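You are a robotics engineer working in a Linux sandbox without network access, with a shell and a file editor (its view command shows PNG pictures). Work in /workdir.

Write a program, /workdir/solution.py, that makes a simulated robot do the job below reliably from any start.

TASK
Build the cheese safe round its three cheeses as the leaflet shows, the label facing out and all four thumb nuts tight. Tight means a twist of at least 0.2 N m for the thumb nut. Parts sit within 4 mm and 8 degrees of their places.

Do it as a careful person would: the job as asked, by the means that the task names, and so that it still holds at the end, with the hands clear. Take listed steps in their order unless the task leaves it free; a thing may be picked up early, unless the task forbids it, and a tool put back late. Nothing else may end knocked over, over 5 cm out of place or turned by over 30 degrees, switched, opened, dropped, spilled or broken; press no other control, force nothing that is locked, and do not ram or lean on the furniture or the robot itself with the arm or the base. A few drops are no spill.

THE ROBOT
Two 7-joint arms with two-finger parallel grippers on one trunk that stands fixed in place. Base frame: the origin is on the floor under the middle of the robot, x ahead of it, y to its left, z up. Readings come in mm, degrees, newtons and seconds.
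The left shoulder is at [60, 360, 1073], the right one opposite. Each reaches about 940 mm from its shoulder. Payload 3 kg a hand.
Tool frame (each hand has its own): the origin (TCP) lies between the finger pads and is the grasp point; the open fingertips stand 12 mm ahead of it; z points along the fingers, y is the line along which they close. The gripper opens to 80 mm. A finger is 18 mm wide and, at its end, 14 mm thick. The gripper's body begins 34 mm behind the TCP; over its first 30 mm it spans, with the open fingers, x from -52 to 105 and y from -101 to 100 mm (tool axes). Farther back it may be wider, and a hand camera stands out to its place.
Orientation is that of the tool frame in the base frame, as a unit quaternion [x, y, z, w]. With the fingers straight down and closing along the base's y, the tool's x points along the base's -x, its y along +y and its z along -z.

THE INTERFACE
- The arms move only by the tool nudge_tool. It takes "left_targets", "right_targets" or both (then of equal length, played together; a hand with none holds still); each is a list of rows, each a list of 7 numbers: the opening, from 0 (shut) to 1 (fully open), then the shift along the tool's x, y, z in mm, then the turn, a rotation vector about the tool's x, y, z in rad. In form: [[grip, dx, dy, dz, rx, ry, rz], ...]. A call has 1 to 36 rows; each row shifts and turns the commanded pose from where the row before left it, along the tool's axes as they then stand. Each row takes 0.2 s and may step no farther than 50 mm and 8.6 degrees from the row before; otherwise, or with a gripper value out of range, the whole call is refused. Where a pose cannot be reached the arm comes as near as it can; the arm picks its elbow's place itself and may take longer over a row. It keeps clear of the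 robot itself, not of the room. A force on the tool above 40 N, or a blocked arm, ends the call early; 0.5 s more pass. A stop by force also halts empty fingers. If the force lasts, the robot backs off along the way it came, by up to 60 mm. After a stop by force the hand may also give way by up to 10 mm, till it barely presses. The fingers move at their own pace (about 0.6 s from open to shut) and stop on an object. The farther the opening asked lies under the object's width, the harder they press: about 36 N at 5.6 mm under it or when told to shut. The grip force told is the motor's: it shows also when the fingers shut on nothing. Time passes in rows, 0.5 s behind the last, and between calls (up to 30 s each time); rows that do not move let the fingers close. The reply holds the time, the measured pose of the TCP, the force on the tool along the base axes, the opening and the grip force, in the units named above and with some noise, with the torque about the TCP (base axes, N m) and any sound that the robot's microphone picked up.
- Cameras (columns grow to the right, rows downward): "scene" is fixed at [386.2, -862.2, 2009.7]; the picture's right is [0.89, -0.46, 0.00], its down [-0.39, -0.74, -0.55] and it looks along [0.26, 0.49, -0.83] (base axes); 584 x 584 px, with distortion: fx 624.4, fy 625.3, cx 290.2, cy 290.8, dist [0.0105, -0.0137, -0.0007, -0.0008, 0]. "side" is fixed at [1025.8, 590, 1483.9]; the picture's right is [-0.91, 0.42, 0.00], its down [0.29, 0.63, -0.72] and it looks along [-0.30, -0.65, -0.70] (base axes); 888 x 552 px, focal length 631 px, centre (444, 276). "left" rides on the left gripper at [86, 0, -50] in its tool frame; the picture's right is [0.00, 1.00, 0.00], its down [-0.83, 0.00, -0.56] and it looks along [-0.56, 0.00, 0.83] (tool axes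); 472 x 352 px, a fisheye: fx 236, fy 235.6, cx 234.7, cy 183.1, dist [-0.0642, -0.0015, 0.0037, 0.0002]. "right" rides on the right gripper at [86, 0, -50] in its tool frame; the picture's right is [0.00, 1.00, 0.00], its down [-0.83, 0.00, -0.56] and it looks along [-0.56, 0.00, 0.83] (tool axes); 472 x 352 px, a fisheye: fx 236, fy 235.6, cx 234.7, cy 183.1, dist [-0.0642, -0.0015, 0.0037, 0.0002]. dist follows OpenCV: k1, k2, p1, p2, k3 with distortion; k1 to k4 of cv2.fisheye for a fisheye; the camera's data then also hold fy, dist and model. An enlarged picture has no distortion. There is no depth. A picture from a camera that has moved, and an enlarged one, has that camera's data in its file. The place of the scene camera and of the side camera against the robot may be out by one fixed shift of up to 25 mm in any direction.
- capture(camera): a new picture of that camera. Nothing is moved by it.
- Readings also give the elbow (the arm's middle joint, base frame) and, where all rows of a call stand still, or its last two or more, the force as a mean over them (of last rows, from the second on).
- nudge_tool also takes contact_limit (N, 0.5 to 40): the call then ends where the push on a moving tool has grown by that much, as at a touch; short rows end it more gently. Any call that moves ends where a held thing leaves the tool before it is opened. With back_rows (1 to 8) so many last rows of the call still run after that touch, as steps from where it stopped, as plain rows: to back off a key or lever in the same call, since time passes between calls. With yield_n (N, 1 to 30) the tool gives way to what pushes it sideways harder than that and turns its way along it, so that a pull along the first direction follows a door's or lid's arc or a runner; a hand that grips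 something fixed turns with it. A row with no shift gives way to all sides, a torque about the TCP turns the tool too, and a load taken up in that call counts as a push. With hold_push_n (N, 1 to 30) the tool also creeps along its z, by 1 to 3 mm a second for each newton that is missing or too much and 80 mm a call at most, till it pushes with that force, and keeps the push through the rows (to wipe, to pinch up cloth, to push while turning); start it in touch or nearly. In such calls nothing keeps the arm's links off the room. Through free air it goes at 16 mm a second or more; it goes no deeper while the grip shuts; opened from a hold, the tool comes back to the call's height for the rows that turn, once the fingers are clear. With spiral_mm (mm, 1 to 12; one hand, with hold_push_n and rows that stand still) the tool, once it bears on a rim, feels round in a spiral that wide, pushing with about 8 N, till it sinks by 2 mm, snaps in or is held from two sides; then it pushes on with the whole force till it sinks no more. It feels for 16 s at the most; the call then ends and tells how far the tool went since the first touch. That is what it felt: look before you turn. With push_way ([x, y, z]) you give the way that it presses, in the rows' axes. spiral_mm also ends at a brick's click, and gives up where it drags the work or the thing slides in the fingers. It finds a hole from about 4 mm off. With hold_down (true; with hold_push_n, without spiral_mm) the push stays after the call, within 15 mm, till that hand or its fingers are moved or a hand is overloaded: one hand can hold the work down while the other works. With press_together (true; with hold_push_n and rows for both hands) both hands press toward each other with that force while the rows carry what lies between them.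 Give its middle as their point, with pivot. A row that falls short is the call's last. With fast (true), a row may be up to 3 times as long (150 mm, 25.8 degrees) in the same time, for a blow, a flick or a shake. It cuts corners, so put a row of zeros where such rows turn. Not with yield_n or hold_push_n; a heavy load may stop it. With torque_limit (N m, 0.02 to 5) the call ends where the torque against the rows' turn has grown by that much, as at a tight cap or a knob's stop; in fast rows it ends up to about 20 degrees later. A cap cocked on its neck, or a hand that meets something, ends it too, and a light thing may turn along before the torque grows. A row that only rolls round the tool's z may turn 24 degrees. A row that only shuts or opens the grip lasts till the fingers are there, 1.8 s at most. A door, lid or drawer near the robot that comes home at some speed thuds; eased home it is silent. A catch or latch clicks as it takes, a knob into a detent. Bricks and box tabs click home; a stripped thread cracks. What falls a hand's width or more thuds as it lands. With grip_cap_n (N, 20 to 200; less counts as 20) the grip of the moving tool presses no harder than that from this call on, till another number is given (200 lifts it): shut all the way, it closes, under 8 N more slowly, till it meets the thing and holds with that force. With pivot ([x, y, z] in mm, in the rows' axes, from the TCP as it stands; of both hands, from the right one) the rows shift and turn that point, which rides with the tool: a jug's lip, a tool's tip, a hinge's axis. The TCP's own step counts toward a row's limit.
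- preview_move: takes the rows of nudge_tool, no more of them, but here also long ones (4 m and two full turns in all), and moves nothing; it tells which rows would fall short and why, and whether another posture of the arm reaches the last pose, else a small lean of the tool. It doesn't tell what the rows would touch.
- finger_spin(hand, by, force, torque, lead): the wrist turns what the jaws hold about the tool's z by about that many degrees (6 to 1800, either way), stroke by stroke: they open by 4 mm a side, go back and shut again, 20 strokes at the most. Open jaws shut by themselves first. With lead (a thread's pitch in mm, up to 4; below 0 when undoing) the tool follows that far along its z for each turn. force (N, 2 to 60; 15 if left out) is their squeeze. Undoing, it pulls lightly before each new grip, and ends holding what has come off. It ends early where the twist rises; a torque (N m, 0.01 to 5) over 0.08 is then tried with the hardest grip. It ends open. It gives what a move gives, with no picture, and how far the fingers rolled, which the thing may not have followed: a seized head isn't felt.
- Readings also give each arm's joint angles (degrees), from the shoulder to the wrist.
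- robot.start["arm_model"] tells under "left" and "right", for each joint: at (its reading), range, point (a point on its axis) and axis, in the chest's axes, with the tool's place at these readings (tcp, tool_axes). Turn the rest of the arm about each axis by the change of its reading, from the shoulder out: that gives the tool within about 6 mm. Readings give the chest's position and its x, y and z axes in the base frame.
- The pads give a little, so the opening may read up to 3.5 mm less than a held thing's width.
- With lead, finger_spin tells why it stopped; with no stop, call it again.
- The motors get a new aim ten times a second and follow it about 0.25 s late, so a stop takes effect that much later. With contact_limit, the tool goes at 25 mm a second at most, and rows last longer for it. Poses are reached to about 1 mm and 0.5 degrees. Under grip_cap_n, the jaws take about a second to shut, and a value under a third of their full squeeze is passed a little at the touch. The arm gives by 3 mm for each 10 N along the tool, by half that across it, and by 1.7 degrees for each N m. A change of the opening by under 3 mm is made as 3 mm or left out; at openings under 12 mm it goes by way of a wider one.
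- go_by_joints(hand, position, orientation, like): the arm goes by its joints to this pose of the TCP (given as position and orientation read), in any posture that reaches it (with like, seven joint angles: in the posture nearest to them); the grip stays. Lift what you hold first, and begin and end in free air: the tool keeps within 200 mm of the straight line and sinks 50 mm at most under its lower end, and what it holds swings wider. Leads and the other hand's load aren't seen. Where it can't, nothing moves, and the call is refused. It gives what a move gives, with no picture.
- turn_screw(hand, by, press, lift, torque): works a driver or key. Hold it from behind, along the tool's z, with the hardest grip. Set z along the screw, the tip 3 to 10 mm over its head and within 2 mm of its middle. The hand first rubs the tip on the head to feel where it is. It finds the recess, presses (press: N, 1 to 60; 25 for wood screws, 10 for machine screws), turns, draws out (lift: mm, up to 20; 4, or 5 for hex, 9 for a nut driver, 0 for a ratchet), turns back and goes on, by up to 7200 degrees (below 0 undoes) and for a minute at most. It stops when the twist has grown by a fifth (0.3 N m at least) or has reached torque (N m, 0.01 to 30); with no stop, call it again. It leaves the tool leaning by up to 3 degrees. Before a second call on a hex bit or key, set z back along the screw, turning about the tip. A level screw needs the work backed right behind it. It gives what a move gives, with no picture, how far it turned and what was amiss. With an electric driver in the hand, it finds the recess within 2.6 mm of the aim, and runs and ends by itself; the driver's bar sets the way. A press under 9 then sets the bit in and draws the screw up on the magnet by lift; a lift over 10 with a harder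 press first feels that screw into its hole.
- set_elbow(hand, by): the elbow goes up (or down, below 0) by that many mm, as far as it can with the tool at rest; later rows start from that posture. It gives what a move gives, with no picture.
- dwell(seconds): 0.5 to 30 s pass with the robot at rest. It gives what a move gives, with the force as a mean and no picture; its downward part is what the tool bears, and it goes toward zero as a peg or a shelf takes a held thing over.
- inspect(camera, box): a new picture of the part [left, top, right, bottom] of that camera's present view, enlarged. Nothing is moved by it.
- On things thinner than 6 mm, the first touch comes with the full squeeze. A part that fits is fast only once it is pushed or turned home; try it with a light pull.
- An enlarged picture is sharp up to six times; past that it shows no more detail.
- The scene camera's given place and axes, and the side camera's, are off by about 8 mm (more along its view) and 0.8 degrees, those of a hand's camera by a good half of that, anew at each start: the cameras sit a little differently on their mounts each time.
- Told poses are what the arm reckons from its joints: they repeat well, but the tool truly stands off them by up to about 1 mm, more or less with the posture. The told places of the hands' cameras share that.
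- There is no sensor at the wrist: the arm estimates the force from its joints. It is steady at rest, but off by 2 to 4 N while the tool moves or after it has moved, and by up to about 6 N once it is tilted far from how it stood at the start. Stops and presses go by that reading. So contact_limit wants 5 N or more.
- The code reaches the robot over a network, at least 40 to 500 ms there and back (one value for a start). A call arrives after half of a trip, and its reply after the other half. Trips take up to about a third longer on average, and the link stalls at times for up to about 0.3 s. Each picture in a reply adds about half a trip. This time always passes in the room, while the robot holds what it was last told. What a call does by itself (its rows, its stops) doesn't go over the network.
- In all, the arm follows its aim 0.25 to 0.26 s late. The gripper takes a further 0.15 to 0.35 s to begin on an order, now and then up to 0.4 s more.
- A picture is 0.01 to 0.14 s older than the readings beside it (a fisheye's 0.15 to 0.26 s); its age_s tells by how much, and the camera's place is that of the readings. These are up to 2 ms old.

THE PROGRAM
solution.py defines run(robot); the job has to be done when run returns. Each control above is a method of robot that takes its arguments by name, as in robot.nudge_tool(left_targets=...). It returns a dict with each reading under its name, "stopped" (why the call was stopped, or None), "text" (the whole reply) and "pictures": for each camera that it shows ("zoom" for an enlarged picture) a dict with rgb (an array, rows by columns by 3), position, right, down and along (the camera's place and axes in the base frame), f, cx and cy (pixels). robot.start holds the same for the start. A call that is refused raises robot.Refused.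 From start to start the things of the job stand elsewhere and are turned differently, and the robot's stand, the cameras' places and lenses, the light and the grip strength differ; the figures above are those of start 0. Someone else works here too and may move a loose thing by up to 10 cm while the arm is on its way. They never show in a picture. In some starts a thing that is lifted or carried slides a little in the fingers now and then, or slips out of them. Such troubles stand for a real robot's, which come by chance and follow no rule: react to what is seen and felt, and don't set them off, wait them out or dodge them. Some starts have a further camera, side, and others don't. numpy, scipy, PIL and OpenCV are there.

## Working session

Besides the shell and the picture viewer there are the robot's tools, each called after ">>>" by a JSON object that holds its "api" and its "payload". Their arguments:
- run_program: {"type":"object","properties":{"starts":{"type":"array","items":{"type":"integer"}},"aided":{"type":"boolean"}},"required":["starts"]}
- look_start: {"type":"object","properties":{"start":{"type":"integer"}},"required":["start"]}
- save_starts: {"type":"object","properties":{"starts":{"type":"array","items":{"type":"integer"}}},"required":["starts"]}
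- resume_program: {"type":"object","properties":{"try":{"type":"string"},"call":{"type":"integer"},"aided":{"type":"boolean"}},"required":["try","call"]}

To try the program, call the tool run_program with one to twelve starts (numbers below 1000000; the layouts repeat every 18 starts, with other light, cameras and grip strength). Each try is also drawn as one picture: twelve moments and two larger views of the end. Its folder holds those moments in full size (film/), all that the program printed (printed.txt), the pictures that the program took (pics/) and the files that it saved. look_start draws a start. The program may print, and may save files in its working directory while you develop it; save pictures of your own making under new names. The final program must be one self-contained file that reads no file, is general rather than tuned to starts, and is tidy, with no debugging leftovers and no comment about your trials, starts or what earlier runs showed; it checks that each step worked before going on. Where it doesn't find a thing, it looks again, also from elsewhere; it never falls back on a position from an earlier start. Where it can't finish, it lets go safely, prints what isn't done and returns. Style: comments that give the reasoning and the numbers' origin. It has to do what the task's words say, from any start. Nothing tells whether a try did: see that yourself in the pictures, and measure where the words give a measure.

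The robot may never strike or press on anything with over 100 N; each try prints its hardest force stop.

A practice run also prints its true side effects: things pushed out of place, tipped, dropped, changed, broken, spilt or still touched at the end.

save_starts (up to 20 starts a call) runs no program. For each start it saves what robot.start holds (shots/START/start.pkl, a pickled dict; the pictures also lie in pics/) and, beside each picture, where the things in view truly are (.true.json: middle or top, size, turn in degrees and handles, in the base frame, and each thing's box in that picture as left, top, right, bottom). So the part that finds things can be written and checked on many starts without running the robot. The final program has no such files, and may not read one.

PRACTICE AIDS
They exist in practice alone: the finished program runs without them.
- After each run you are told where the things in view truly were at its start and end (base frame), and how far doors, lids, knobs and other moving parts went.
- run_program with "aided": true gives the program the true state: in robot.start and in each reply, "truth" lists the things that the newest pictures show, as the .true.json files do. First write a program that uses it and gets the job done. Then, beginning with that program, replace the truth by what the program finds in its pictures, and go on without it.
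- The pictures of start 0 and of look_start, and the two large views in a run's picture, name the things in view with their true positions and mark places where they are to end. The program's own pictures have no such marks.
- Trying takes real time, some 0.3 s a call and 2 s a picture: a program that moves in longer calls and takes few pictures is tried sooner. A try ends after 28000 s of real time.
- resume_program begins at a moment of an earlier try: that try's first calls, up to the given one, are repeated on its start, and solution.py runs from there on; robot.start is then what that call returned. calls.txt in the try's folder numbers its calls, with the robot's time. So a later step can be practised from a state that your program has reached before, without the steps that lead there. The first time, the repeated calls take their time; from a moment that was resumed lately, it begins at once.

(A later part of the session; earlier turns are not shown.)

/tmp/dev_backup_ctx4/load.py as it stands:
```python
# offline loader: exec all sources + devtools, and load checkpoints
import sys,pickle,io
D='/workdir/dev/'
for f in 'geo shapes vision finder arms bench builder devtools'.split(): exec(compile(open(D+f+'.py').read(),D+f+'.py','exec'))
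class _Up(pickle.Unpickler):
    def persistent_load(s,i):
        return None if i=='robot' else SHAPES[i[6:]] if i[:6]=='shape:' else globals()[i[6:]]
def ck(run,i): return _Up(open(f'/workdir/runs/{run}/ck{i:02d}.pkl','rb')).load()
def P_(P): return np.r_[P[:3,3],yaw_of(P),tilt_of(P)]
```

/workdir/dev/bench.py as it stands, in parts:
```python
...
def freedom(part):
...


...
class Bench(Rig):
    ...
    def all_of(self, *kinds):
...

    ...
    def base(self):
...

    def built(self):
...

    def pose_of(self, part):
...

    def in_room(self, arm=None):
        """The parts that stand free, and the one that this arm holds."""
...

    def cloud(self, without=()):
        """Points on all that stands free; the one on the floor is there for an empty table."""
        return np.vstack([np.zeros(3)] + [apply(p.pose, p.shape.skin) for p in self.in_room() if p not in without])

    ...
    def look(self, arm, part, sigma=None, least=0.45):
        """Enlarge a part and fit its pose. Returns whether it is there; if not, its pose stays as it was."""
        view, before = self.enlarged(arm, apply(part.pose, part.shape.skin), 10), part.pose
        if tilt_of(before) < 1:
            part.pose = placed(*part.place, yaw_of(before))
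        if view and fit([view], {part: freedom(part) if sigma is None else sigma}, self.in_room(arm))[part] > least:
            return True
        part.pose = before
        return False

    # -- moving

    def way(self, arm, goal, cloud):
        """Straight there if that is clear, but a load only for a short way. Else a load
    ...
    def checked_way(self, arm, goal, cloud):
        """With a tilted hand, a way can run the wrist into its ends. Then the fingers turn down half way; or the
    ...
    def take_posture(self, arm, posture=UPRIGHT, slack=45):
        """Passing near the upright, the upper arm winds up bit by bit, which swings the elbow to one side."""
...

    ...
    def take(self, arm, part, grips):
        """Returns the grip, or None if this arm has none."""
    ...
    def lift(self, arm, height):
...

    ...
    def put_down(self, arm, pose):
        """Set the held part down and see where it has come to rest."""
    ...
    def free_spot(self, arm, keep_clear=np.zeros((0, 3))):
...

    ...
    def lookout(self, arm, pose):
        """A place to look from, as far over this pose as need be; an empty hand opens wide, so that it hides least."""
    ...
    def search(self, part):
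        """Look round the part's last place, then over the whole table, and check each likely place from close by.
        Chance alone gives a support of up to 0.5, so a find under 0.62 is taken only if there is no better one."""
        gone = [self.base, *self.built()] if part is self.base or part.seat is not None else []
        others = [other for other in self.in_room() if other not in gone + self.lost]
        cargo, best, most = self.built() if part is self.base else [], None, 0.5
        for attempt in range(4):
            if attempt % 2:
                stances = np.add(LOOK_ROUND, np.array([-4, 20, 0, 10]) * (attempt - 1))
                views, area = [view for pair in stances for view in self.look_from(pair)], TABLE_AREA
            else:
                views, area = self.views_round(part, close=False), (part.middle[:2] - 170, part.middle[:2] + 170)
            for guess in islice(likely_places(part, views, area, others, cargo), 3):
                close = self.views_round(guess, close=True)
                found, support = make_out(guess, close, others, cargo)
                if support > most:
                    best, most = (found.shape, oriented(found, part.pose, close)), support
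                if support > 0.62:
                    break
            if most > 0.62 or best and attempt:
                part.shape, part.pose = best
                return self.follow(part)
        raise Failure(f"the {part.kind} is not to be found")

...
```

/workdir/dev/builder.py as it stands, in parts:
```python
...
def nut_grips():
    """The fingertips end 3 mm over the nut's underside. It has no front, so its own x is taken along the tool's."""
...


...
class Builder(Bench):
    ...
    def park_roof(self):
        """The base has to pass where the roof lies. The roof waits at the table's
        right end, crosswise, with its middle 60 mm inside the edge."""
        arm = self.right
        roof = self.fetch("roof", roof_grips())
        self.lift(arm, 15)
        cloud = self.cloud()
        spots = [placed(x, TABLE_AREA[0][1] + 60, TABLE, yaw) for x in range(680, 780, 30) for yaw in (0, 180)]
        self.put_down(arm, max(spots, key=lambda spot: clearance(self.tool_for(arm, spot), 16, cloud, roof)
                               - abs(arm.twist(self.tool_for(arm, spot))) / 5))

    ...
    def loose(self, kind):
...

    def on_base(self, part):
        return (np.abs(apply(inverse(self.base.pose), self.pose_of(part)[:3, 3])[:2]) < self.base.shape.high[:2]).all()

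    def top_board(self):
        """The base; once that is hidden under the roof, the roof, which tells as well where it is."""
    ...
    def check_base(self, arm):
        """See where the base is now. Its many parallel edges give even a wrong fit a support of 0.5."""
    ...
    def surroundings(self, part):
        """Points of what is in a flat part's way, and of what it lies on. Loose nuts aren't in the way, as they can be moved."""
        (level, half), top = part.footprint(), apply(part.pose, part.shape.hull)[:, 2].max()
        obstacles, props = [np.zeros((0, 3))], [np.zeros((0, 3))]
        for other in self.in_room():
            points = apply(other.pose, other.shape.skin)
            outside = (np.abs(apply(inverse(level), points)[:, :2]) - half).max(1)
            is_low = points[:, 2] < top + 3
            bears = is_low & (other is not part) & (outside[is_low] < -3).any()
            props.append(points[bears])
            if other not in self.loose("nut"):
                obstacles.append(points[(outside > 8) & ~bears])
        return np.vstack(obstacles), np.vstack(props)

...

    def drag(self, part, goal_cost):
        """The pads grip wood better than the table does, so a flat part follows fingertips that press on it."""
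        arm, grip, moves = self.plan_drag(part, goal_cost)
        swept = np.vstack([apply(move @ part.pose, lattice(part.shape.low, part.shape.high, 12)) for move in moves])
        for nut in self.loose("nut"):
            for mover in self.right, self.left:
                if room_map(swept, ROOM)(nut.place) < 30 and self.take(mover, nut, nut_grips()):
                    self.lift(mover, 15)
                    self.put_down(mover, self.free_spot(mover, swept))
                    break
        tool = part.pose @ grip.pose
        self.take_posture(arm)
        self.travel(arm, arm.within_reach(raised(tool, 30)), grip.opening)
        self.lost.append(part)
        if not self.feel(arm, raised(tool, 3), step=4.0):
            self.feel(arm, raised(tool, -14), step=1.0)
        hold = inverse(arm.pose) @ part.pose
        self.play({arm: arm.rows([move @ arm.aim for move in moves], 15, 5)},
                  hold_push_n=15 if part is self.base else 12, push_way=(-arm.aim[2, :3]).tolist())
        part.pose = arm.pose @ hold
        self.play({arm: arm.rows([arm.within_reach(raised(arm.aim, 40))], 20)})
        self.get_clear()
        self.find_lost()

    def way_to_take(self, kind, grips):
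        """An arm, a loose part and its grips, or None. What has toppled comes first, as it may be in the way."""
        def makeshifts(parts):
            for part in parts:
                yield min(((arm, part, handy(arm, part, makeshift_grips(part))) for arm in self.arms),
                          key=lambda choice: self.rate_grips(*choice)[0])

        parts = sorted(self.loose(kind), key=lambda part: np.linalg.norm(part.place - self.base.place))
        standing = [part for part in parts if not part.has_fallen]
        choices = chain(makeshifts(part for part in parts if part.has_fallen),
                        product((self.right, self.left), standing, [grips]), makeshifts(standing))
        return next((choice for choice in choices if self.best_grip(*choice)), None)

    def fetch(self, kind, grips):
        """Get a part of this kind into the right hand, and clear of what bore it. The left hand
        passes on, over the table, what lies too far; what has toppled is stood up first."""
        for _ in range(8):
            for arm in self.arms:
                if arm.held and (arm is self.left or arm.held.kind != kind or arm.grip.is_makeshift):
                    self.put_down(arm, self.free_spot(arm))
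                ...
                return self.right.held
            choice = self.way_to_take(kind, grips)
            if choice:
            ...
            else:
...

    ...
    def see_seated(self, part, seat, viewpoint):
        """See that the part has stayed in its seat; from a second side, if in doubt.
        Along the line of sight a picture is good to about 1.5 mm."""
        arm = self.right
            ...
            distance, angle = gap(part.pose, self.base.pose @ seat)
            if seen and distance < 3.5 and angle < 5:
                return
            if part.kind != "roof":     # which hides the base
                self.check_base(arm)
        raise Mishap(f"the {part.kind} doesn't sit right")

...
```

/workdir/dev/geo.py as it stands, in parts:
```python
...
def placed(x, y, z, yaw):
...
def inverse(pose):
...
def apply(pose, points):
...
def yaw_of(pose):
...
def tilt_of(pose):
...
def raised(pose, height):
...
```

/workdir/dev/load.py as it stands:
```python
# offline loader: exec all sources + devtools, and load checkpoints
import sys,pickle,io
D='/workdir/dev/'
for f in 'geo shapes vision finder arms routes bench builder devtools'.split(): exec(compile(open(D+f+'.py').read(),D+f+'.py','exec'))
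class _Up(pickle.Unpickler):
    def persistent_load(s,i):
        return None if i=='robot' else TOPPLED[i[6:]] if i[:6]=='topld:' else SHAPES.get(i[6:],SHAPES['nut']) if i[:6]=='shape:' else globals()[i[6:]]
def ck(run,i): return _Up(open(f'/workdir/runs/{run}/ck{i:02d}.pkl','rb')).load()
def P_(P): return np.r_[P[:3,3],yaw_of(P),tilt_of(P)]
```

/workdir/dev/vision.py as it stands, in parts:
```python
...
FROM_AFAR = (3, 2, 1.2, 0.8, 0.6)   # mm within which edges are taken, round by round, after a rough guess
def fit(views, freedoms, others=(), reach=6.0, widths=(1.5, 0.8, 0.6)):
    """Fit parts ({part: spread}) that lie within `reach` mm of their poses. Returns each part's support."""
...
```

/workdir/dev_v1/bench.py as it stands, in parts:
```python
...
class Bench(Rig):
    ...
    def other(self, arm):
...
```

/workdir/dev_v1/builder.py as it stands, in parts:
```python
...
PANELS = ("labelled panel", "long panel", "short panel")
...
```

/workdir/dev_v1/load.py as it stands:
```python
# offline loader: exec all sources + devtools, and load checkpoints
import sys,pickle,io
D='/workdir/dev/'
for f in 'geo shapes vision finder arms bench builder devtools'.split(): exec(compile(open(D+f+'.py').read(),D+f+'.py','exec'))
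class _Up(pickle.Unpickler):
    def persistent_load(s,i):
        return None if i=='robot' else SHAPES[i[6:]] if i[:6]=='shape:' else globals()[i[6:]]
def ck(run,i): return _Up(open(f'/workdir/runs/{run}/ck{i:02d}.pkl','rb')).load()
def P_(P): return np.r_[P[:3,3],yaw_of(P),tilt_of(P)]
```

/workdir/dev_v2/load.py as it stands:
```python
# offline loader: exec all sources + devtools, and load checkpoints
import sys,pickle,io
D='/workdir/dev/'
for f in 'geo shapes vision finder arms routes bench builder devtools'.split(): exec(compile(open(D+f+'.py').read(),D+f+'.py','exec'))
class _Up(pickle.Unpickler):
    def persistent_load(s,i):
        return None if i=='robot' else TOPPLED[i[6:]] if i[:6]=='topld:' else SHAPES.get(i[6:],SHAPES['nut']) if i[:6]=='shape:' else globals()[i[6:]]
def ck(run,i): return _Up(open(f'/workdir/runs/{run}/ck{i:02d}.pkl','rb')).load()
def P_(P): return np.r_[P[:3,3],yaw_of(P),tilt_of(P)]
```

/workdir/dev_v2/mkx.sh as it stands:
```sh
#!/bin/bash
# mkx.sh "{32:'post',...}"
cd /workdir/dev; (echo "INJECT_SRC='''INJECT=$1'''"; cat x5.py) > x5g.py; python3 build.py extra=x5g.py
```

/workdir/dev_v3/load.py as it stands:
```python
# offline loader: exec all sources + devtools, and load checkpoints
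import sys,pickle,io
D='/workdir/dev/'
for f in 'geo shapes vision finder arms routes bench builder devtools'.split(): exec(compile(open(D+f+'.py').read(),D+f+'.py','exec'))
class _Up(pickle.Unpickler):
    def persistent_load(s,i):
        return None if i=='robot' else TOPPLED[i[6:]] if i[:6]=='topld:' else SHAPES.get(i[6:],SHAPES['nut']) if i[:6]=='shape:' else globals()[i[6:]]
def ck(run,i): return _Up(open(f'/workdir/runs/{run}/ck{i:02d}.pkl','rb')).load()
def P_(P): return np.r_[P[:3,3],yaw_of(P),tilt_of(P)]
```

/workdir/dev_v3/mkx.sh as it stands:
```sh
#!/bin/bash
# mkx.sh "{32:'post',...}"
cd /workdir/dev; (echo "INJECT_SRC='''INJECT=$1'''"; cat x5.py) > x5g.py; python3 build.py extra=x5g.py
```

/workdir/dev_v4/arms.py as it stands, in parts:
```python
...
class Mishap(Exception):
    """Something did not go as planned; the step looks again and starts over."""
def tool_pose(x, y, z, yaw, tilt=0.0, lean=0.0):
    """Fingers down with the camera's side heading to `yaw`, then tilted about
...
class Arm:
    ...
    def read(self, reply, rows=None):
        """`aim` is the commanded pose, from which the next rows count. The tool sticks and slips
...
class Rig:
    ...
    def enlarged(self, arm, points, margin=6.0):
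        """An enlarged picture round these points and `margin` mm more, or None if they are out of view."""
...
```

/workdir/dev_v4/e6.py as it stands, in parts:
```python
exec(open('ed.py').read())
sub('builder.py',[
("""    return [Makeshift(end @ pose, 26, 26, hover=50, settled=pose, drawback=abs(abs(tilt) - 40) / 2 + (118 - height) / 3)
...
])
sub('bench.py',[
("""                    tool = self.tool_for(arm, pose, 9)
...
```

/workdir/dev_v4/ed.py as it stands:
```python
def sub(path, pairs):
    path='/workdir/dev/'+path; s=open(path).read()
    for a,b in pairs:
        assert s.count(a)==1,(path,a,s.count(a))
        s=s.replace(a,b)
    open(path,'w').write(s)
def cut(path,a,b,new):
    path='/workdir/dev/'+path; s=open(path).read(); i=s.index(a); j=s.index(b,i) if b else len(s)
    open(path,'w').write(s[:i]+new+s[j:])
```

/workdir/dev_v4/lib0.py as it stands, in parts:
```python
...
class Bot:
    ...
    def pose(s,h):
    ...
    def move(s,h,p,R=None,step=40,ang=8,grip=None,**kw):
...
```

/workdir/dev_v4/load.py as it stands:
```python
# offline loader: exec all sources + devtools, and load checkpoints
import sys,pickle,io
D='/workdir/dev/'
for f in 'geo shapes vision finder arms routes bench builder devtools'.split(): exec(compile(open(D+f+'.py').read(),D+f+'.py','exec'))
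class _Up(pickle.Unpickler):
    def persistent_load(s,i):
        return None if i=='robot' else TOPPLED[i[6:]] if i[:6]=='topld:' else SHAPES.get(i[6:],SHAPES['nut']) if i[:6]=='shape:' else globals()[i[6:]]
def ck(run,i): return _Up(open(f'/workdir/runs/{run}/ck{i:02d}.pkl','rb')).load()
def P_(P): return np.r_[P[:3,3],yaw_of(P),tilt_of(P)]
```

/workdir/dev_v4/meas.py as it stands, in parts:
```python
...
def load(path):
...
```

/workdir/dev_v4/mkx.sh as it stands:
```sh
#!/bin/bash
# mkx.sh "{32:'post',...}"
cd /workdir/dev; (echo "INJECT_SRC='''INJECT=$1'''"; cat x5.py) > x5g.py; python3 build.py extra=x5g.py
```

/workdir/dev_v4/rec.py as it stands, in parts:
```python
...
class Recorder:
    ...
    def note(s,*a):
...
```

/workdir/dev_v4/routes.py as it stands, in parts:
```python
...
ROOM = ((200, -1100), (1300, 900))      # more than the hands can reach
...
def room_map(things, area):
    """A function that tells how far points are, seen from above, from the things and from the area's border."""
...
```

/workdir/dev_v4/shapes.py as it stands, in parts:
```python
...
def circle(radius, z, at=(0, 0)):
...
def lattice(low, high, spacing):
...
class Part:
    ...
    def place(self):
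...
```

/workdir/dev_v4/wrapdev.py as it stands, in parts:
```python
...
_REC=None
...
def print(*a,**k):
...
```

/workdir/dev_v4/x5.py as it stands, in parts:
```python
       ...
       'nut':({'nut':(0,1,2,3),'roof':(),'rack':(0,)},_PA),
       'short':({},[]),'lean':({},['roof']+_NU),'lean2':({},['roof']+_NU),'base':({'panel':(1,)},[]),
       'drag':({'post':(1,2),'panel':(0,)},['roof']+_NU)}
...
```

```bash
cd /workdir; cat > /tmp/fx1.py <<'E'
exec(open('/workdir/dev/ed.py').read())
sub('bench.py',[
('''    def cloud(self, without=()):''',
'''    def on_base(self, part):
        return (np.abs(apply(inverse(self.base.pose), self.pose_of(part)[:3, 3])[:2]) < self.base.shape.high[:2]).all()

    def cloud(self, without=()):'''),
('''        """Enlarge a part and fit its pose. Returns whether it is there; if not, its pose stays as it was."""
        view, before = self.enlarged(arm, apply(part.pose, part.shape.skin), 10), part.pose
        if tilt_of(before) < 1:
            part.pose = placed(*part.place, yaw_of(before))
        if view and fit([view], {part: freedom(part) if sigma is None else sigma}, self.in_room(arm))[part] > least:
            return True
        part.pose = before
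        return False
''',
'''        """Enlarge a part and fit its pose. Returns whether it is there; if not, its pose stays as it was.
        A board that has been slid may lag by 20 mm, so its edges are also sought farther off."""
        view, before = self.enlarged(arm, apply(part.pose, part.shape.skin), 10), part.pose
        tries = [(least, ())] + [(0.7, (24, FROM_AFAR))] * (part.kind in ("base", "roof"))
        for enough, reach in tries if view else ():
            part.pose = placed(*before[:3, 3], yaw_of(before)) if tilt_of(before) < 1 else before
            if fit([view], {part: freedom(part) if sigma is None else sigma}, self.in_room(arm), *reach)[part] > enough:
                return True
        part.pose = before
        return False
'''),
('''        cloud = self.cloud()
        self.move({mover: self.checked_way(mover, aim, cloud) for mover, aim in goals.items()}, settle=1)
''',
'''        self.travel_all(goals, 1)

    def travel_all(self, goals, settle):
        """Go to {arm: goal}. An arm that is bound for where the other hand still is, within 300 mm, waits for that."""
        cloud = self.cloud()
        waiting = [arm for arm, other in permutations(goals, 2) if arm.side * (goals[arm][1, 3] - other.pose[1, 3]) < 300]
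        for movers in filter(None, ([arm for arm in goals if arm not in waiting], waiting)):
            self.move({arm: self.checked_way(arm, goals[arm], cloud) for arm in movers}, settle=settle)
'''),
('''        cloud = self.cloud()
        self.move({arm: self.way(arm, self.lookout(arm, tool_pose(*stance)), cloud)
                   for arm, stance in zip(self.arms, stances)}, settle=2)
''',
'''        self.travel_all({arm: self.lookout(arm, tool_pose(*stance)) for arm, stance in zip(self.arms, stances)}, 2)
'''),
('''        gone = [self.base, *self.built()] if part is self.base or part.seat is not None else []
''',
'''        gone = list(filter(self.on_base, self.in_room())) if part is self.base or part.seat is not None else []
'''),
])
sub('builder.py',[
('''    def on_base(self, part):
        return (np.abs(apply(inverse(self.base.pose), self.pose_of(part)[:3, 3])[:2]) < self.base.shape.high[:2]).all()

''',''),
('''        """Points of what is in a flat part's way, and of what it lies on. Loose nuts aren't in the way, as they can be moved."""''',
 '''        """Points of what is in a flat part's way, and of what it lies on. A nut that can be moved isn't in the way."""'''),
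('''            if other not in self.loose("nut"):
''','''            if other not in self.loose("nut") or not self.way_to_take([other], nut_grips()):
'''),
('''    def drag(self, part, goal_cost):''',
'''    def move_nuts_off(self, swept):
        room = room_map(swept, ROOM)
        for _ in range(6):
            nuts = [nut for nut in self.loose("nut") if room(nut.place) < 30]
            if not nuts:
                return
            choice = self.way_to_take(nuts, nut_grips())
            if choice:
                arm = choice[0]
                self.take_posture(arm)
                if self.take(*choice):
                    self.lift(arm, 15)
                    self.put_down(arm, self.free_spot(arm, swept))
        raise Mishap("a nut lies in the way")

    def drag(self, part, goal_cost):'''),
('''        swept = np.vstack([apply(move @ part.pose, lattice(part.shape.low, part.shape.high, 12)) for move in moves])
        for nut in self.loose("nut"):
            for mover in self.right, self.left:
                if room_map(swept, ROOM)(nut.place) < 30 and self.take(mover, nut, nut_grips()):
                    self.lift(mover, 15)
                    self.put_down(mover, self.free_spot(mover, swept))
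                    break
''',
'''        body = lattice(part.shape.low, part.shape.high, 12)
        self.move_nuts_off(np.vstack([apply(move @ part.pose, body) for move in moves]))
'''),
('''    def way_to_take(self, kind, grips):
        """An arm, a loose part and its grips, or None. What has toppled comes first, as it may be in the way."""''',
'''    def way_to_take(self, parts, grips):
        """An arm, one of the parts and its grips, or None. What lies on the base
        or has toppled comes first, as it may be in the way."""'''),
('''        parts = sorted(self.loose(kind), key=lambda part: np.linalg.norm(part.place - self.base.place))
''','''        parts = list(filter(self.on_base, parts)) or parts
        parts = sorted(parts, key=lambda part: np.linalg.norm(part.place - self.base.place))
'''),
('''self.way_to_take(kind, grips)''','''self.way_to_take(self.loose(kind), grips)'''),
('''            if seen and distance < 3.5 and angle < 5:
                return
            if part.kind != "roof":     # which hides the base
                self.check_base(arm)
''','''            if seen and distance < 5 and angle < 5:
                return
            part.pose = raised(part.pose, max((self.base.pose @ seat)[2, 3] - part.place[2], 0))
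            if part.kind != "roof":     # which hides the base
                self.check_base(arm)
'''),
])
E
python3 /tmp/fx1.py; sed -n 1,40p dev/geo.py; grep -n "^def fit\|^FROM_AFAR\|^def solve" -A3 dev/vision.py | head -50
```

```text
from contextlib import suppress
from functools import cache, partial
from itertools import chain, islice, product

import cv2
import numpy as np
from scipy.ndimage import gaussian_filter1d
from scipy.sparse import coo_matrix
from scipy.sparse.csgraph import dijkstra
from scipy.spatial.transform import Rotation

# ----------------------------------------------------------------------------
# Poses: 4 x 4 matrices in the base frame, mm
# ----------------------------------------------------------------------------

UP = np.array([0.0, 0.0, 1.0])


def frame(position=(0, 0, 0), axes=np.eye(3)):
    pose = np.eye(4)
    pose[:3, :3], pose[:3, 3] = axes, position
    return pose


def turn(axis, degrees):
    return frame(axes=Rotation.from_euler(axis, degrees, degrees=True).as_matrix())


def shift(x=0.0, y=0.0, z=0.0):
    return frame((x, y, z))


def placed(x, y, z, yaw):
    return shift(x, y, z) @ turn("z", yaw)


def from_step(step):
    """The pose of a small step: three shifts, then a rotation vector."""
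    return frame(step[:3], Rotation.from_rotvec(step[3:]).as_matrix())

214:def solve(traces, priors, calibrate=False):
215-    """Robust least squares over the parts' poses, each view's arm error and,
216-    on request, the cameras' mounts. priors: {part: (guess, spread)}."""
217-    views = list(dict.fromkeys(t.view for t in traces))
--
296:FROM_AFAR = (3, 2, 1.2, 0.8, 0.6)   # mm within which edges are taken, round by round, after a rough guess
297-
298-
299:def fit(views, freedoms, others=(), reach=6.0, widths=(1.5, 0.8, 0.6)):
300-    """Fit parts ({part: spread}) that lie within `reach` mm of their poses. Returns each part's support."""
301-    others = list(dict.fromkeys([*others, *freedoms]))
302-    priors = {part: (part.pose, sigma) for part, sigma in freedoms.items()}
--
313:def fit_held(view, part, sigma, others):
314-    """Fit a part in the fingers. It may have sunk and swung since the last look, so several
315-    guesses are tried; the one that it hasn't moved wins a close call. Returns the support."""
316-    last, best, most = part.pose, part.pose, 0.0
```

```bash
cd /workdir; cat > /tmp/fx2.py <<'E'
exec(open('/workdir/dev/ed.py').read())
sub('geo.py',[('from itertools import chain, islice, product','from itertools import chain, islice, permutations, product')])
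sub('builder.py',[('''            if seen and distance < 5 and angle < 5:''','''            if seen and distance < (3.5 if part.shape.is_round else 5) and angle < 5:'''),
('''        """See that the part has stayed in its seat; from a second side, if in doubt.
        Along the line of sight a picture is good to about 1.5 mm."""''','''        """See that the part has stayed in its seat; from a second side, if in doubt. Where its height
        is open too, a picture is good to about 3 mm along the line of sight; a rim would lift it by 6."""''')])
sub('x5.py',[("'short':({},[]),","'short':({},[]),'regrip':({},_NU),")])
open('/workdir/dev/x5.py','a').write('''if INJECT.get(_S)=='regrip':
    _cp1=Builder.check_panel_hold
    def _cp(s):
        w=len([q for q in s.built() if q.kind in PANELS])
        if w not in _DONE:
            _DONE.add(w); _REC.note('INJECT regrip'); raise Mishap('askew (injected)')
        return _cp1(s)
    Builder.check_panel_hold=_cp
''')
E
python3 /tmp/fx2.py; cat dev/fakeall.sh dev/fsum.sh; sed -n 1,148p dev/fake.py | cut -c1-220
```

```text
#!/bin/bash
# fakeall.sh offset args...
o=$1; shift; cd /workdir/dev
for s in 0 1 2 3 4 5 6 7 8; do python3 fake.py $((s+o)) "$@" > /tmp/f$s.txt 2>&1; done & for s in 9 10 11 12 13 14 15 16 17; do python3 fake.py $((s+o)) "$@" > /tmp/f$s.txt 2>&1; done; wait
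for s in $(seq 0 17); do echo "== $s" $(grep -oE "FAILED.{0,90}|sim [0-9]*|cpu [0-9]*" /tmp/f$s.txt | head -3) "|" $(grep -E "^  search" /tmp/f$s.txt | sed -E 's/  search //; s/panel//; s/ t [0-9]+//; s/\. / /g; s/ +/ /g' | head -${1:-5} | tr '\n' ';'); grep -oE "!! .*|Starting.*" /tmp/f$s.txt | grep -v "None.*base\|left the tool\|right roof 25" | sed 's/Starting the step again//' | cut -c1-100| head -${2:-3}; done
#!/usr/bin/env python3
"""Kinematic smoke test of solution.py (dev build): blank pictures, fits pretend to succeed."""
import sys,os,pickle,copy,json,glob,time
import numpy as np
from scipy.spatial.transform import Rotation as R
S=int(sys.argv[1]); os.makedirs('/tmp/fake_start%d'%S,exist_ok=True); os.chdir('/tmp/fake_start%d'%S); S%=18
G={'__name__':'sol'}; 
import types; M=types.ModuleType('sol'); sys.modules['sol']=M; G=M.__dict__
exec(compile(open('/workdir/solution.py').read(),'solution.py','exec'),G)
exec(open('/workdir/dev/devtools.py').read(),G)
globals().update({k:v for k,v in G.items() if k not in('print','__name__')})
exec(open('/workdir/dev/ik.py').read())
class Fake:
    class Refused(Exception): pass
    def __init__(s):
        s.start=pickle.load(open(f'/workdir/shots/{S}/start.pkl','rb')); s.t=0
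        s.P={h:frame(s.start[h+'_position'],R.from_quat(s.start[h+'_orientation']).as_matrix()) for h in('left','right')}
        s.mount={h:inverse(s.P[h])@told_pose(s.start['pictures'][h]) for h in s.P}
        s.w={h:80. for h in s.P}; s.g={h:0 for h in s.P}; s.n=0; s.pics=0
        s.ik={h:IK(s.start['arm_model'][h]) for h in s.P}; s.q={h:s.ik[h].solve(np.radians(s.start[h+'_joint angles']),s.P[h])[0] for h in s.P}
    def rep(s,**k):
        r=dict(clock=s.t,stopped=None,text='',pictures={},truth=[dict(name=n,centre=[740,-100,750],yaw=s.n*40,foot_top_z=[740,760]) for n in ('thumb nut','grooved post','goat cheese','ashed cheese','washed cheese','short
        for h,P in s.P.items():
            r.update({h+'_position':list(P[:3,3]),h+'_orientation':list(R.from_matrix(P[:3,:3]).as_quat()),h+'_gripper_width':s.w[h],h+'_grip_force':s.g[h],h+'_contact_force':[0,0,0],h+'_moment':[0,0,.01*s.g[h]],h+'_join
        r.update(k); return r
    def nudge_tool(s,left_targets=None,right_targets=None,**o):
        for h,rows in(('left',left_targets),('right',right_targets)):
            if not rows: continue
            assert 1<=len(rows)<=36
            for r in rows:
                assert 0<=r[0]<=1 and np.linalg.norm(r[1:4])<=50 and np.degrees(np.linalg.norm(r[4:]))<=(24 if not any(r[1:6]) else 8.6),r
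                s.P[h]=s.P[h]@from_step(np.array(r[1:]))
                if any(r[1:]):
                    s.q[h],e=s.ik[h].solve(s.q[h],s.P[h]); q=np.degrees(s.q[h]); JS.append((h,*q))
                    if (e>2e-3 or q[5]<6) and s.n!=WARN[0]: WARN[0]=s.n; print('  !! joints',h,'miss' if e>2e-3 else 'wrist',q.round().astype(int).tolist(),getattr(B[0],h).stance(s.P[h]).round().astype(int).tolist(),geta
                if watch(h,s.P[h],r,o): s.w[h]=0; s.g[h]=0; return s.rep(stopped='the held thing left the tool')
            w=80*rows[-1][0]; s.w[h]=w; s.g[h]=0
            if WIDTH[h] is not None:
                if w<WIDTH[h]: s.w[h]=WIDTH[h]; s.g[h]=30
                elif 'nut' not in str(getattr(B[0],h).grip and getattr(B[0],h).grip.width==25 and 'nut'): WIDTH[h]=None
            a=getattr(B[0],h)
            if a.spare_reach(s.P[h][:3,3],s.P[h][:3,2])<0: print('  !! out of reach',h,a.stance(s.P[h]))
        s.t+=.2*len(left_targets or right_targets)+.8; s.n+=1
        return s.rep()
    def pic(s,h):
        p=dict(s.start['pictures'][h]); E=s.P[h]@s.mount[h]
        p.update(position=E[:3,3],right=E[:3,0],down=E[:3,1],along=E[:3,2]); s.t+=.5; s.pics+=1
        return p
    def capture(s,camera): return s.rep(pictures={camera:s.pic(camera)})
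    def inspect(s,camera,box): return s.rep(pictures={'zoom':s.pic(camera)})
    def go_by_joints(s,hand,position,orientation,like): s.P[hand]=frame(position,R.from_quat(orientation).as_matrix()); s.q[hand]=s.ik[hand].solve(np.radians(like),s.P[hand],it=99)[0]; return s.rep()
    def preview_move(s,left_targets=None,right_targets=None):
        h='left' if left_targets else 'right'; P,q=s.P[h],s.q[h]; rows=left_targets or right_targets; assert 1<=len(rows)<=36
        for r in rows:
            for k in range(3):
                q,e=s.ik[h].solve(q,P@from_step(np.array(r[1:])*(k+1)/3))
            P=P@from_step(np.array(r[1:]))
            if e>2e-3: print('  !! preview short',h); return {h+' hand would fall short':'x','pictures':{}}
        return {'pictures':{}}
    def dwell(s,seconds): s.t+=seconds; return s.rep()
    def finger_spin(s,hand,by,**k):
        s.P[hand]=s.P[hand]@shift(z=k.get('lead',0)*by/360); s.t+=30; return s.rep(**{'fingers rolled':100})
DROPS=[]; JS=[]; WARN=[0]; STAT={}; RNG=np.random.default_rng(int(sys.argv[1])); A=dict(a.split('=') for a in sys.argv if '=' in a); FELL=set()
def fake_search(s,part):
    others=[p for p in s.in_room() if p is not part]; k=part.kind
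    if part in FELL:
        FELL.discard(part)
        for i in range(500):
            shape=TOPPLED.get(k,SHAPES[k]); att=turn('x',RNG.choice([90,-90]) if k in TOPPLED else RNG.choice([180,90]) if k=='nut' else 103 if k=='ashed cheese' else RNG.choice([180,90]) if 'cheese' in k else 0)
            yaw=yaw_of(part.pose)+RNG.normal()*15 if k in PANELS else RNG.uniform(0,360)
            off=(turn('z',yaw)@att)[:2,2]*62+RNG.normal(size=2)*(20+i) if k in PANELS else RNG.normal(size=2)*(40+i)
            g=Part(k,placed(*(part.middle[:2]+off),TABLE,yaw)@shape.resting(att),shape=shape)
            if g.middle[0]>590 and clearance(shift(0,0,3000),0,s.cloud([part]))>0 and nearest_box(apply(inverse(g.pose),s.cloud([part])),np.array([[g.shape.low,g.shape.high]]),9)>3: break
        part.pose,part.shape=g.pose,shape
    elif k=='base' or part.seat is not None: pass
    elif k in('roof','base','rack'): part.pose=placed(*part.place[:2],ground_at(part.middle,others),yaw_of(part.pose))
    elif k not in PANELS:
        t=tilt_of(part.pose); up=part.pose[:3,2]
        if t<(11 if k=='post' else 45): part.shape=SHAPES[k]; att=np.eye(4)
        else: att=turn('z',np.degrees(np.arctan2(up[1],up[0])))@turn('y',90 if t<112 or k=='post' else 180)
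        part.pose=shift(*part.middle[:2],ground_at(part.middle,others))@part.shape.resting(att)
    else: part.pose=shift(z=TABLE+3-part.middle[2])@part.pose
    print('\n  search',k,part.middle.round(),'yaw %.0f tilt %.0f'%(yaw_of(part.pose),tilt_of(part.pose)),'t',round(s.robot._r.t))
Bench.search=fake_search
def watch(h,P,r,o):
    b=B[0]; a=getattr(b,h)
    if not b.parts or np.linalg.norm(r[1:4])<6 or o: return
    if a.held and a.held.kind.split()[-1] in A.get('drop','').split(',') and WIDTH[h] and DROPS.count(a.held)<int(A.get('n',1)) and RNG.random()<float(A.get('p',.02)):
        DROPS.append(a.held)
        WIDTH[h]=None; FELL.add(a.held); return True
    if a.held:
        low=apply(P@a.held.pose,a.held.shape.hull)[:,2].min()-TABLE; t=STAT.setdefault(a.held.kind.split()[-1],np.zeros(3)); t+=np.linalg.norm(r[1:4])*np.array([1,low>40,low>100])
    if 'clear' in sys.argv and not(a.squeeze>2 and not a.held):
        c=clearance(P,a.width,b.cloud(),a.held); t=table_clearance(P,a.width,a.held)
        if min(c,t)<2.5: print('  !! close',h,a.held and a.held.kind,round(c,1),round(t,1),a.stance(P).round(),min(b.in_room(),key=lambda p:clearance(P,a.width,apply(p.pose,p.shape.skin),a.held)).kind)
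    if a.spare_reach(P[:3,3],P[:3,2])<2 or abs(a.twist(P))>152: print('  !! reach/twist',h,a.stance(P).round(),a.twist(P))
WIDTH={'left':None,'right':None}; B=[None]
_c0=Bench.close_on
def close_on(s,arm,part,grip): WIDTH[arm.name]=grip.width; return _c0(s,arm,part,grip)
Bench.close_on=close_on
f0=G['fit']
def fit_(views,freedoms,*a,**k):
    b={p:p.pose for p in freedoms}
    if 'real' in sys.argv: f0(views,freedoms,*a,**k)
    for p in b: p.pose=b[p]
    return {p:1. for p in b}
EndFace.measured_pose=lambda s:s.pose; EndFace.moved_since=lambda s,e:0; G['label_side']=lambda v,p:-1
G['fit']=fit_; G['fit_held']=lambda *a:1.
def survey(s):
    B[0]=s; s.parts=[p for p in truth_parts(S) if p.kind in SHAPES]
    for p in s.parts:
        if p.kind in('base','roof','rack') : p.pose=nearest_turn(p.pose,-90,180)
        if 'cheese' in p.kind: goat=p; p.pose=placed(*p.place,-90)
    nuts=s.all_of('nut')
    while len(s.all_of('nut'))<4:
        q=np.r_[RNG.uniform((630,-20),(730,80)),TABLE]
        if np.linalg.norm((s.cloud()-q)[:,:2],axis=1).min()>RNG.uniform(25,50): s.parts.append(Part('nut',shift(*q)))
    ch=s.all_of(*CHEESES); d=ch[0].place-ch[1].place
    s.parts.append(Part('slate',placed(*np.mean([c.place[:2] for c in ch],0),TABLE,np.degrees(np.arctan2(d[1],d[0])))))
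    s.parts+=[Part('stand',p.pose@shift(z=-8)) for p in s.all_of(*PANELS)]
    for k in A.get('move','').split(','):
        for p in s.all_of(k)[:2]:
            P0=p.pose
            for i in range(300):
                a=RNG.normal()*.6; p.pose=shift(*(100-i/4)*np.array([np.cos(a),np.sin(a)]))@P0
                if apply(p.pose,p.shape.hull)[:,0].max()<1000 and nearest_box(apply(inverse(p.pose),s.cloud([p])),np.array([[p.shape.low,p.shape.high]]),39)>20: break
            else: p.pose=P0
            print('  search moved',k,p.place.round())
    for a in s.arms: a.camera.table_tone=np.array([0,0,5.])
Builder.survey=survey
_pl0=Rig.play
def _pl(s,rows,**o):
    r=_pl0(s,rows,**o)
    if r and 'injected' in r:
        for a in rows:
            if a.held: FELL.add(a.held); WIDTH[a.name]=None
    return r
Rig.play=_pl
_sd0=Bench.stand_down
def _sd(s):
    with open('end.pkl','wb') as f: G['_Pk'](f).dump(s)
    _sd0(s)
Bench.stand_down=_sd
r=Fake(); t=time.time(); G['run'](r); print('\nsim',r.t,'moves',r.n,'pics',r.pics,'cpu',time.time()-t)
for h in('left','right'):
    J_=np.array([j[1:] for j in JS if j[0]==h]); print('RANGE',h,J_.min(0).round().astype(int).tolist(),J_.max(0).round().astype(int).tolist())
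print({k:v.round().tolist() for k,v in STAT.items()})
print(''.join(l.split('PRINT')[0][-700:] for l in open('log.txt').read().split('EXC')[1:]))
```

```bash
cd /workdir; bash dev/mkx.sh "{s:'regrip' for s in range(18,36)}"; timeout 570 bash dev/fakeall.sh 18 clear 2>&1 | cut -c1-220
```

```text
(no output)
```

```bash
cd /workdir; pkill -f fake.py; pkill -f fakeall; bash dev/fsum.sh 2>&1 | cut -c1-220; tail -c 600 /tmp/f0.txt
```

```text
== 0 sim 753 cpu 12 |
: askew (injected).
: askew (injected).
: askew (injected).
== 1 sim 763 cpu 13 |
: askew (injected).
: askew (injected).
: askew (injected).
== 2 sim 748 cpu 12 |
: askew (injected).
: askew (injected).
: askew (injected).
== 3 sim 735 cpu 14 |
: askew (injected).
: askew (injected).
: askew (injected).
== 4 sim 713 cpu 13 |
: askew (injected).
: askew (injected).
: askew (injected).
== 5 sim 750 cpu 13 |
: askew (injected).
: askew (injected).
: askew (injected).
== 6 sim 755 cpu 13 |
: askew (injected).
: askew (injected).
: askew (injected).
== 7 sim 735 cpu 12 |
: askew (injected).
: askew (injected).
: askew (injected).
== 8 sim 751 cpu 13 |
: askew (injected).
: askew (injected).
: askew (injected).
== 9 sim 751 cpu 13 |
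: askew (injected).
: askew (injected).
: askew (injected).
== 10 sim 724 cpu 11 |
: askew (injected).
: askew (injected).
: askew (injected).
== 11 sim 728 cpu 12 |
: askew (injected).
: askew (injected).
: askew (injected).
== 12 sim 802 cpu 14 |
: askew (injected).
: askew (injected).
: askew (injected).
== 13 sim 761 cpu 15 |
: askew (injected).
: askew (injected).
: askew (injected).
== 14 sim 729 cpu 13 |
: askew (injected).
: askew (injected).
: askew (injected).
== 15 sim 725 cpu 13 |
: askew (injected).
: askew (injected).
: askew (injected).
== 16 sim 739 cpu 12 |
: askew (injected).
: askew (injected).
: askew (injected).
== 17 sim 755 cpu 14 |
: askew (injected).
: askew (injected).
: askew (injected).
l 98; Starting the step again: askew (injected).
13 short panel 98; Starting the step again: askew (injected).
14 short panel 90; Starting the step again: askew (injected).
15 labelled panel 88; 16 roof 32; DONE 753

sim 753.1000000000001 moves 312 pics 107 cpu 12.678192138671875
RANGE left [-7, -3, -96, 55, -16, 19, -133] [96, 85, 19, 130, 128, 97, 7]
RANGE right [-84, -12, -16, 53, -41, 25, -168] [34, 67, 87, 138, 15, 81, 67]
{'roof': [846.0, 419.0, 369.0], 'rack': [711.0, 347.0, 206.0], 'cheese': [1517.0, 1145.0, 626.0], 'post': [3922.0, 1719.0, 1469.0], 'panel': [6994.0, 4034.0, 2162.0]}
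```

```bash
cd /workdir; grep -h "!!" /tmp/f*.txt | grep -v "None.*base\|right roof 25" | cut -c1-130 | sed -E 's/[0-9.-]+//g' | sort | uniq -c | sort -rn | head; bash dev/mkx.sh "{}"; timeout 560 bash dev/fakeall.sh 36 clear drop=panel p=0.01 n=1; bash dev/fsum.sh 0 2 | cut -c1-200
```

```text
== 0 sim 1451 cpu 43 |
== 1 sim 1080 cpu 14 |
== 2 sim 1291 cpu 31 |
== 3 sim 1298 cpu 48 |
== 4 sim 1190 cpu 23 |
== 5 sim 1097 cpu 13 |
== 6 sim 1077 cpu 13 |
== 7 sim 1380 cpu 82 |
== 8 sim 1250 cpu 25 |
== 9 sim 1271 cpu 34 |
== 10 sim 1181 cpu 37 |
== 11 sim 1269 cpu 32 |
== 12 FAILED short panel Failure('the short panel can be neither taken nor slid where it is') sim 505 cpu 25 |
== 13 FAILED short panel Failure('the short panel can be neither taken nor slid where it is') sim 460 cpu 11 |
== 14 sim 1217 cpu 23 |
== 15 sim 1232 cpu 32 |
== 16 sim 1240 cpu 33 |
== 17 FAILED long panel Failure('the long panel can be neither taken nor slid where it is') sim 398 cpu 10 |
```

```bash
cd /workdir; cat > /tmp/te.py <<'E'
exec(open('/workdir/dev/load.py').read())
np.set_printoptions(suppress=True,precision=1,linewidth=200)
def top(b,part,extra=()):
    S=1.0; im=np.full((int(500*S),int(1300*S),3),255,np.uint8)
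    px=lambda p:(int((550-p[1])*S),int((1000-p[0])*S))
    cv2.line(im,px((550,550)),px((550,-750)),(0,0,0))
    for p in b.in_room():
        for q in apply(p.pose,p.shape.skin): cv2.circle(im,px(q),1,(0,0,255) if p is part else (90,90,90),-1)
    return im[30:]
ims=[]
for s in sys.argv[1:]:
    b=_Up(open(f'/tmp/fake_start{s}/end.pkl','rb')).load()
    part=[p for p in b.all_of(*PANELS) if p.has_fallen][0]; print(s,part.kind,part.middle,P_(part.pose))
    ims.append(top(b,part))
cv2.imwrite('/tmp/a.png',np.vstack(ims))
E
python3 /tmp/te.py 48 49 53; grep -h "search" /tmp/f12.txt /tmp/f13.txt /tmp/f17.txt
```

```text
48 short panel [ 940.4 -613.3  743. ] [ 931.9 -552.4  743.  -172.    90. ]
49 short panel [ 917.6 -530.6  743. ] [ 901.2 -589.8  743.   164.5   90. ]
53 long panel [ 907.1 -442.9  743. ] [ 845.6 -444.1  743.   -88.8   90. ]
  search short panel [ 940. -613.  743.] yaw -172 tilt 90 t 501
  search short panel [ 918. -531.  743.] yaw 165 tilt 90 t 457
  search long panel [ 907. -443.  743.] yaw -89 tilt 90 t 393
```

View /tmp/a.png

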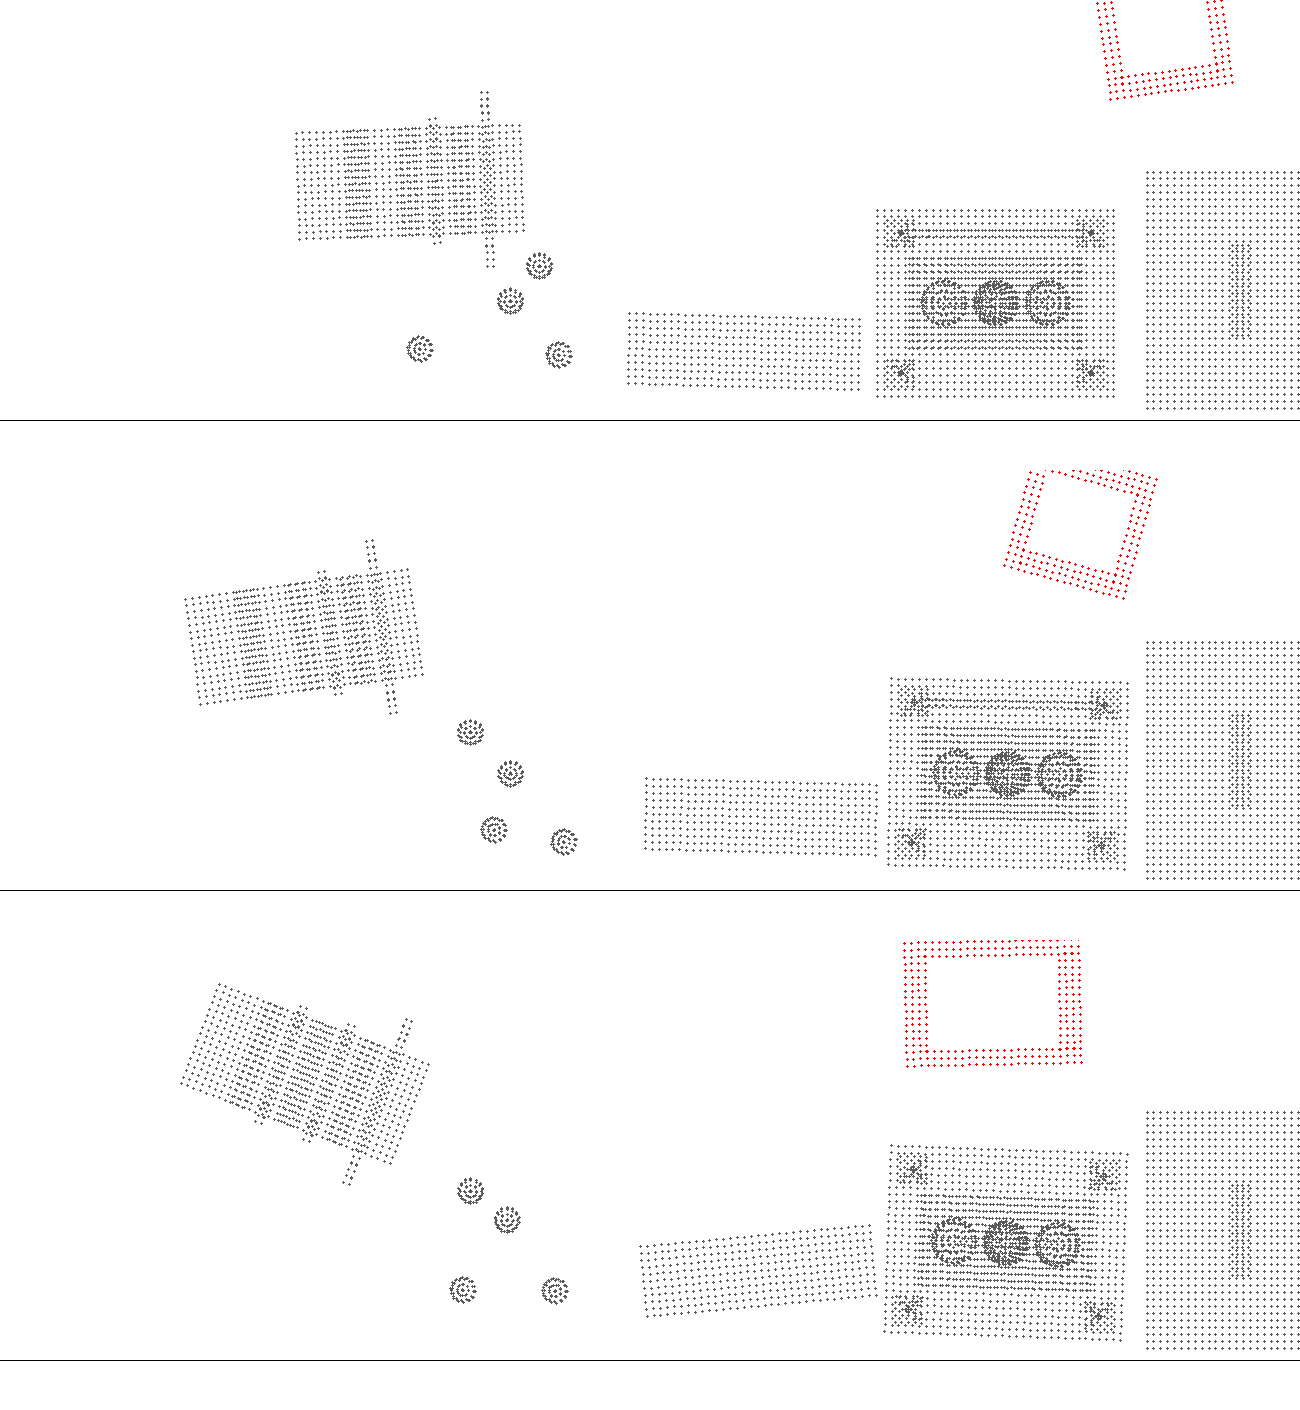

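```bash
cd /workdir; rm -rf dev_v5; cp -r dev dev_v5; bash dev/mkx.sh "{31:'short',38:'short',40:'short',50:'short',51:'short',30:'short',49:'short',52:'regrip',43:'lean',44:'lean2',33:'pa',35:'pb'}"; python3 dev/fake.py 52 | tail -5 | cut -c1-200
```

```text
sim 739.6 moves 301 pics 104 cpu 10.526796579360962
RANGE left [-7, -2, -91, 55, -8, 35, -142] [74, 71, 12, 128, 122, 87, 8]
RANGE right [-81, 0, -16, 44, -39, 26, -179] [31, 73, 82, 127, 12, 83, 91]
{'roof': [939.0, 422.0, 373.0], 'rack': [713.0, 329.0, 188.0], 'cheese': [1564.0, 1153.0, 667.0], 'post': [3753.0, 1548.0, 1299.0], 'panel': [7468.0, 4087.0, 2162.0]}
```

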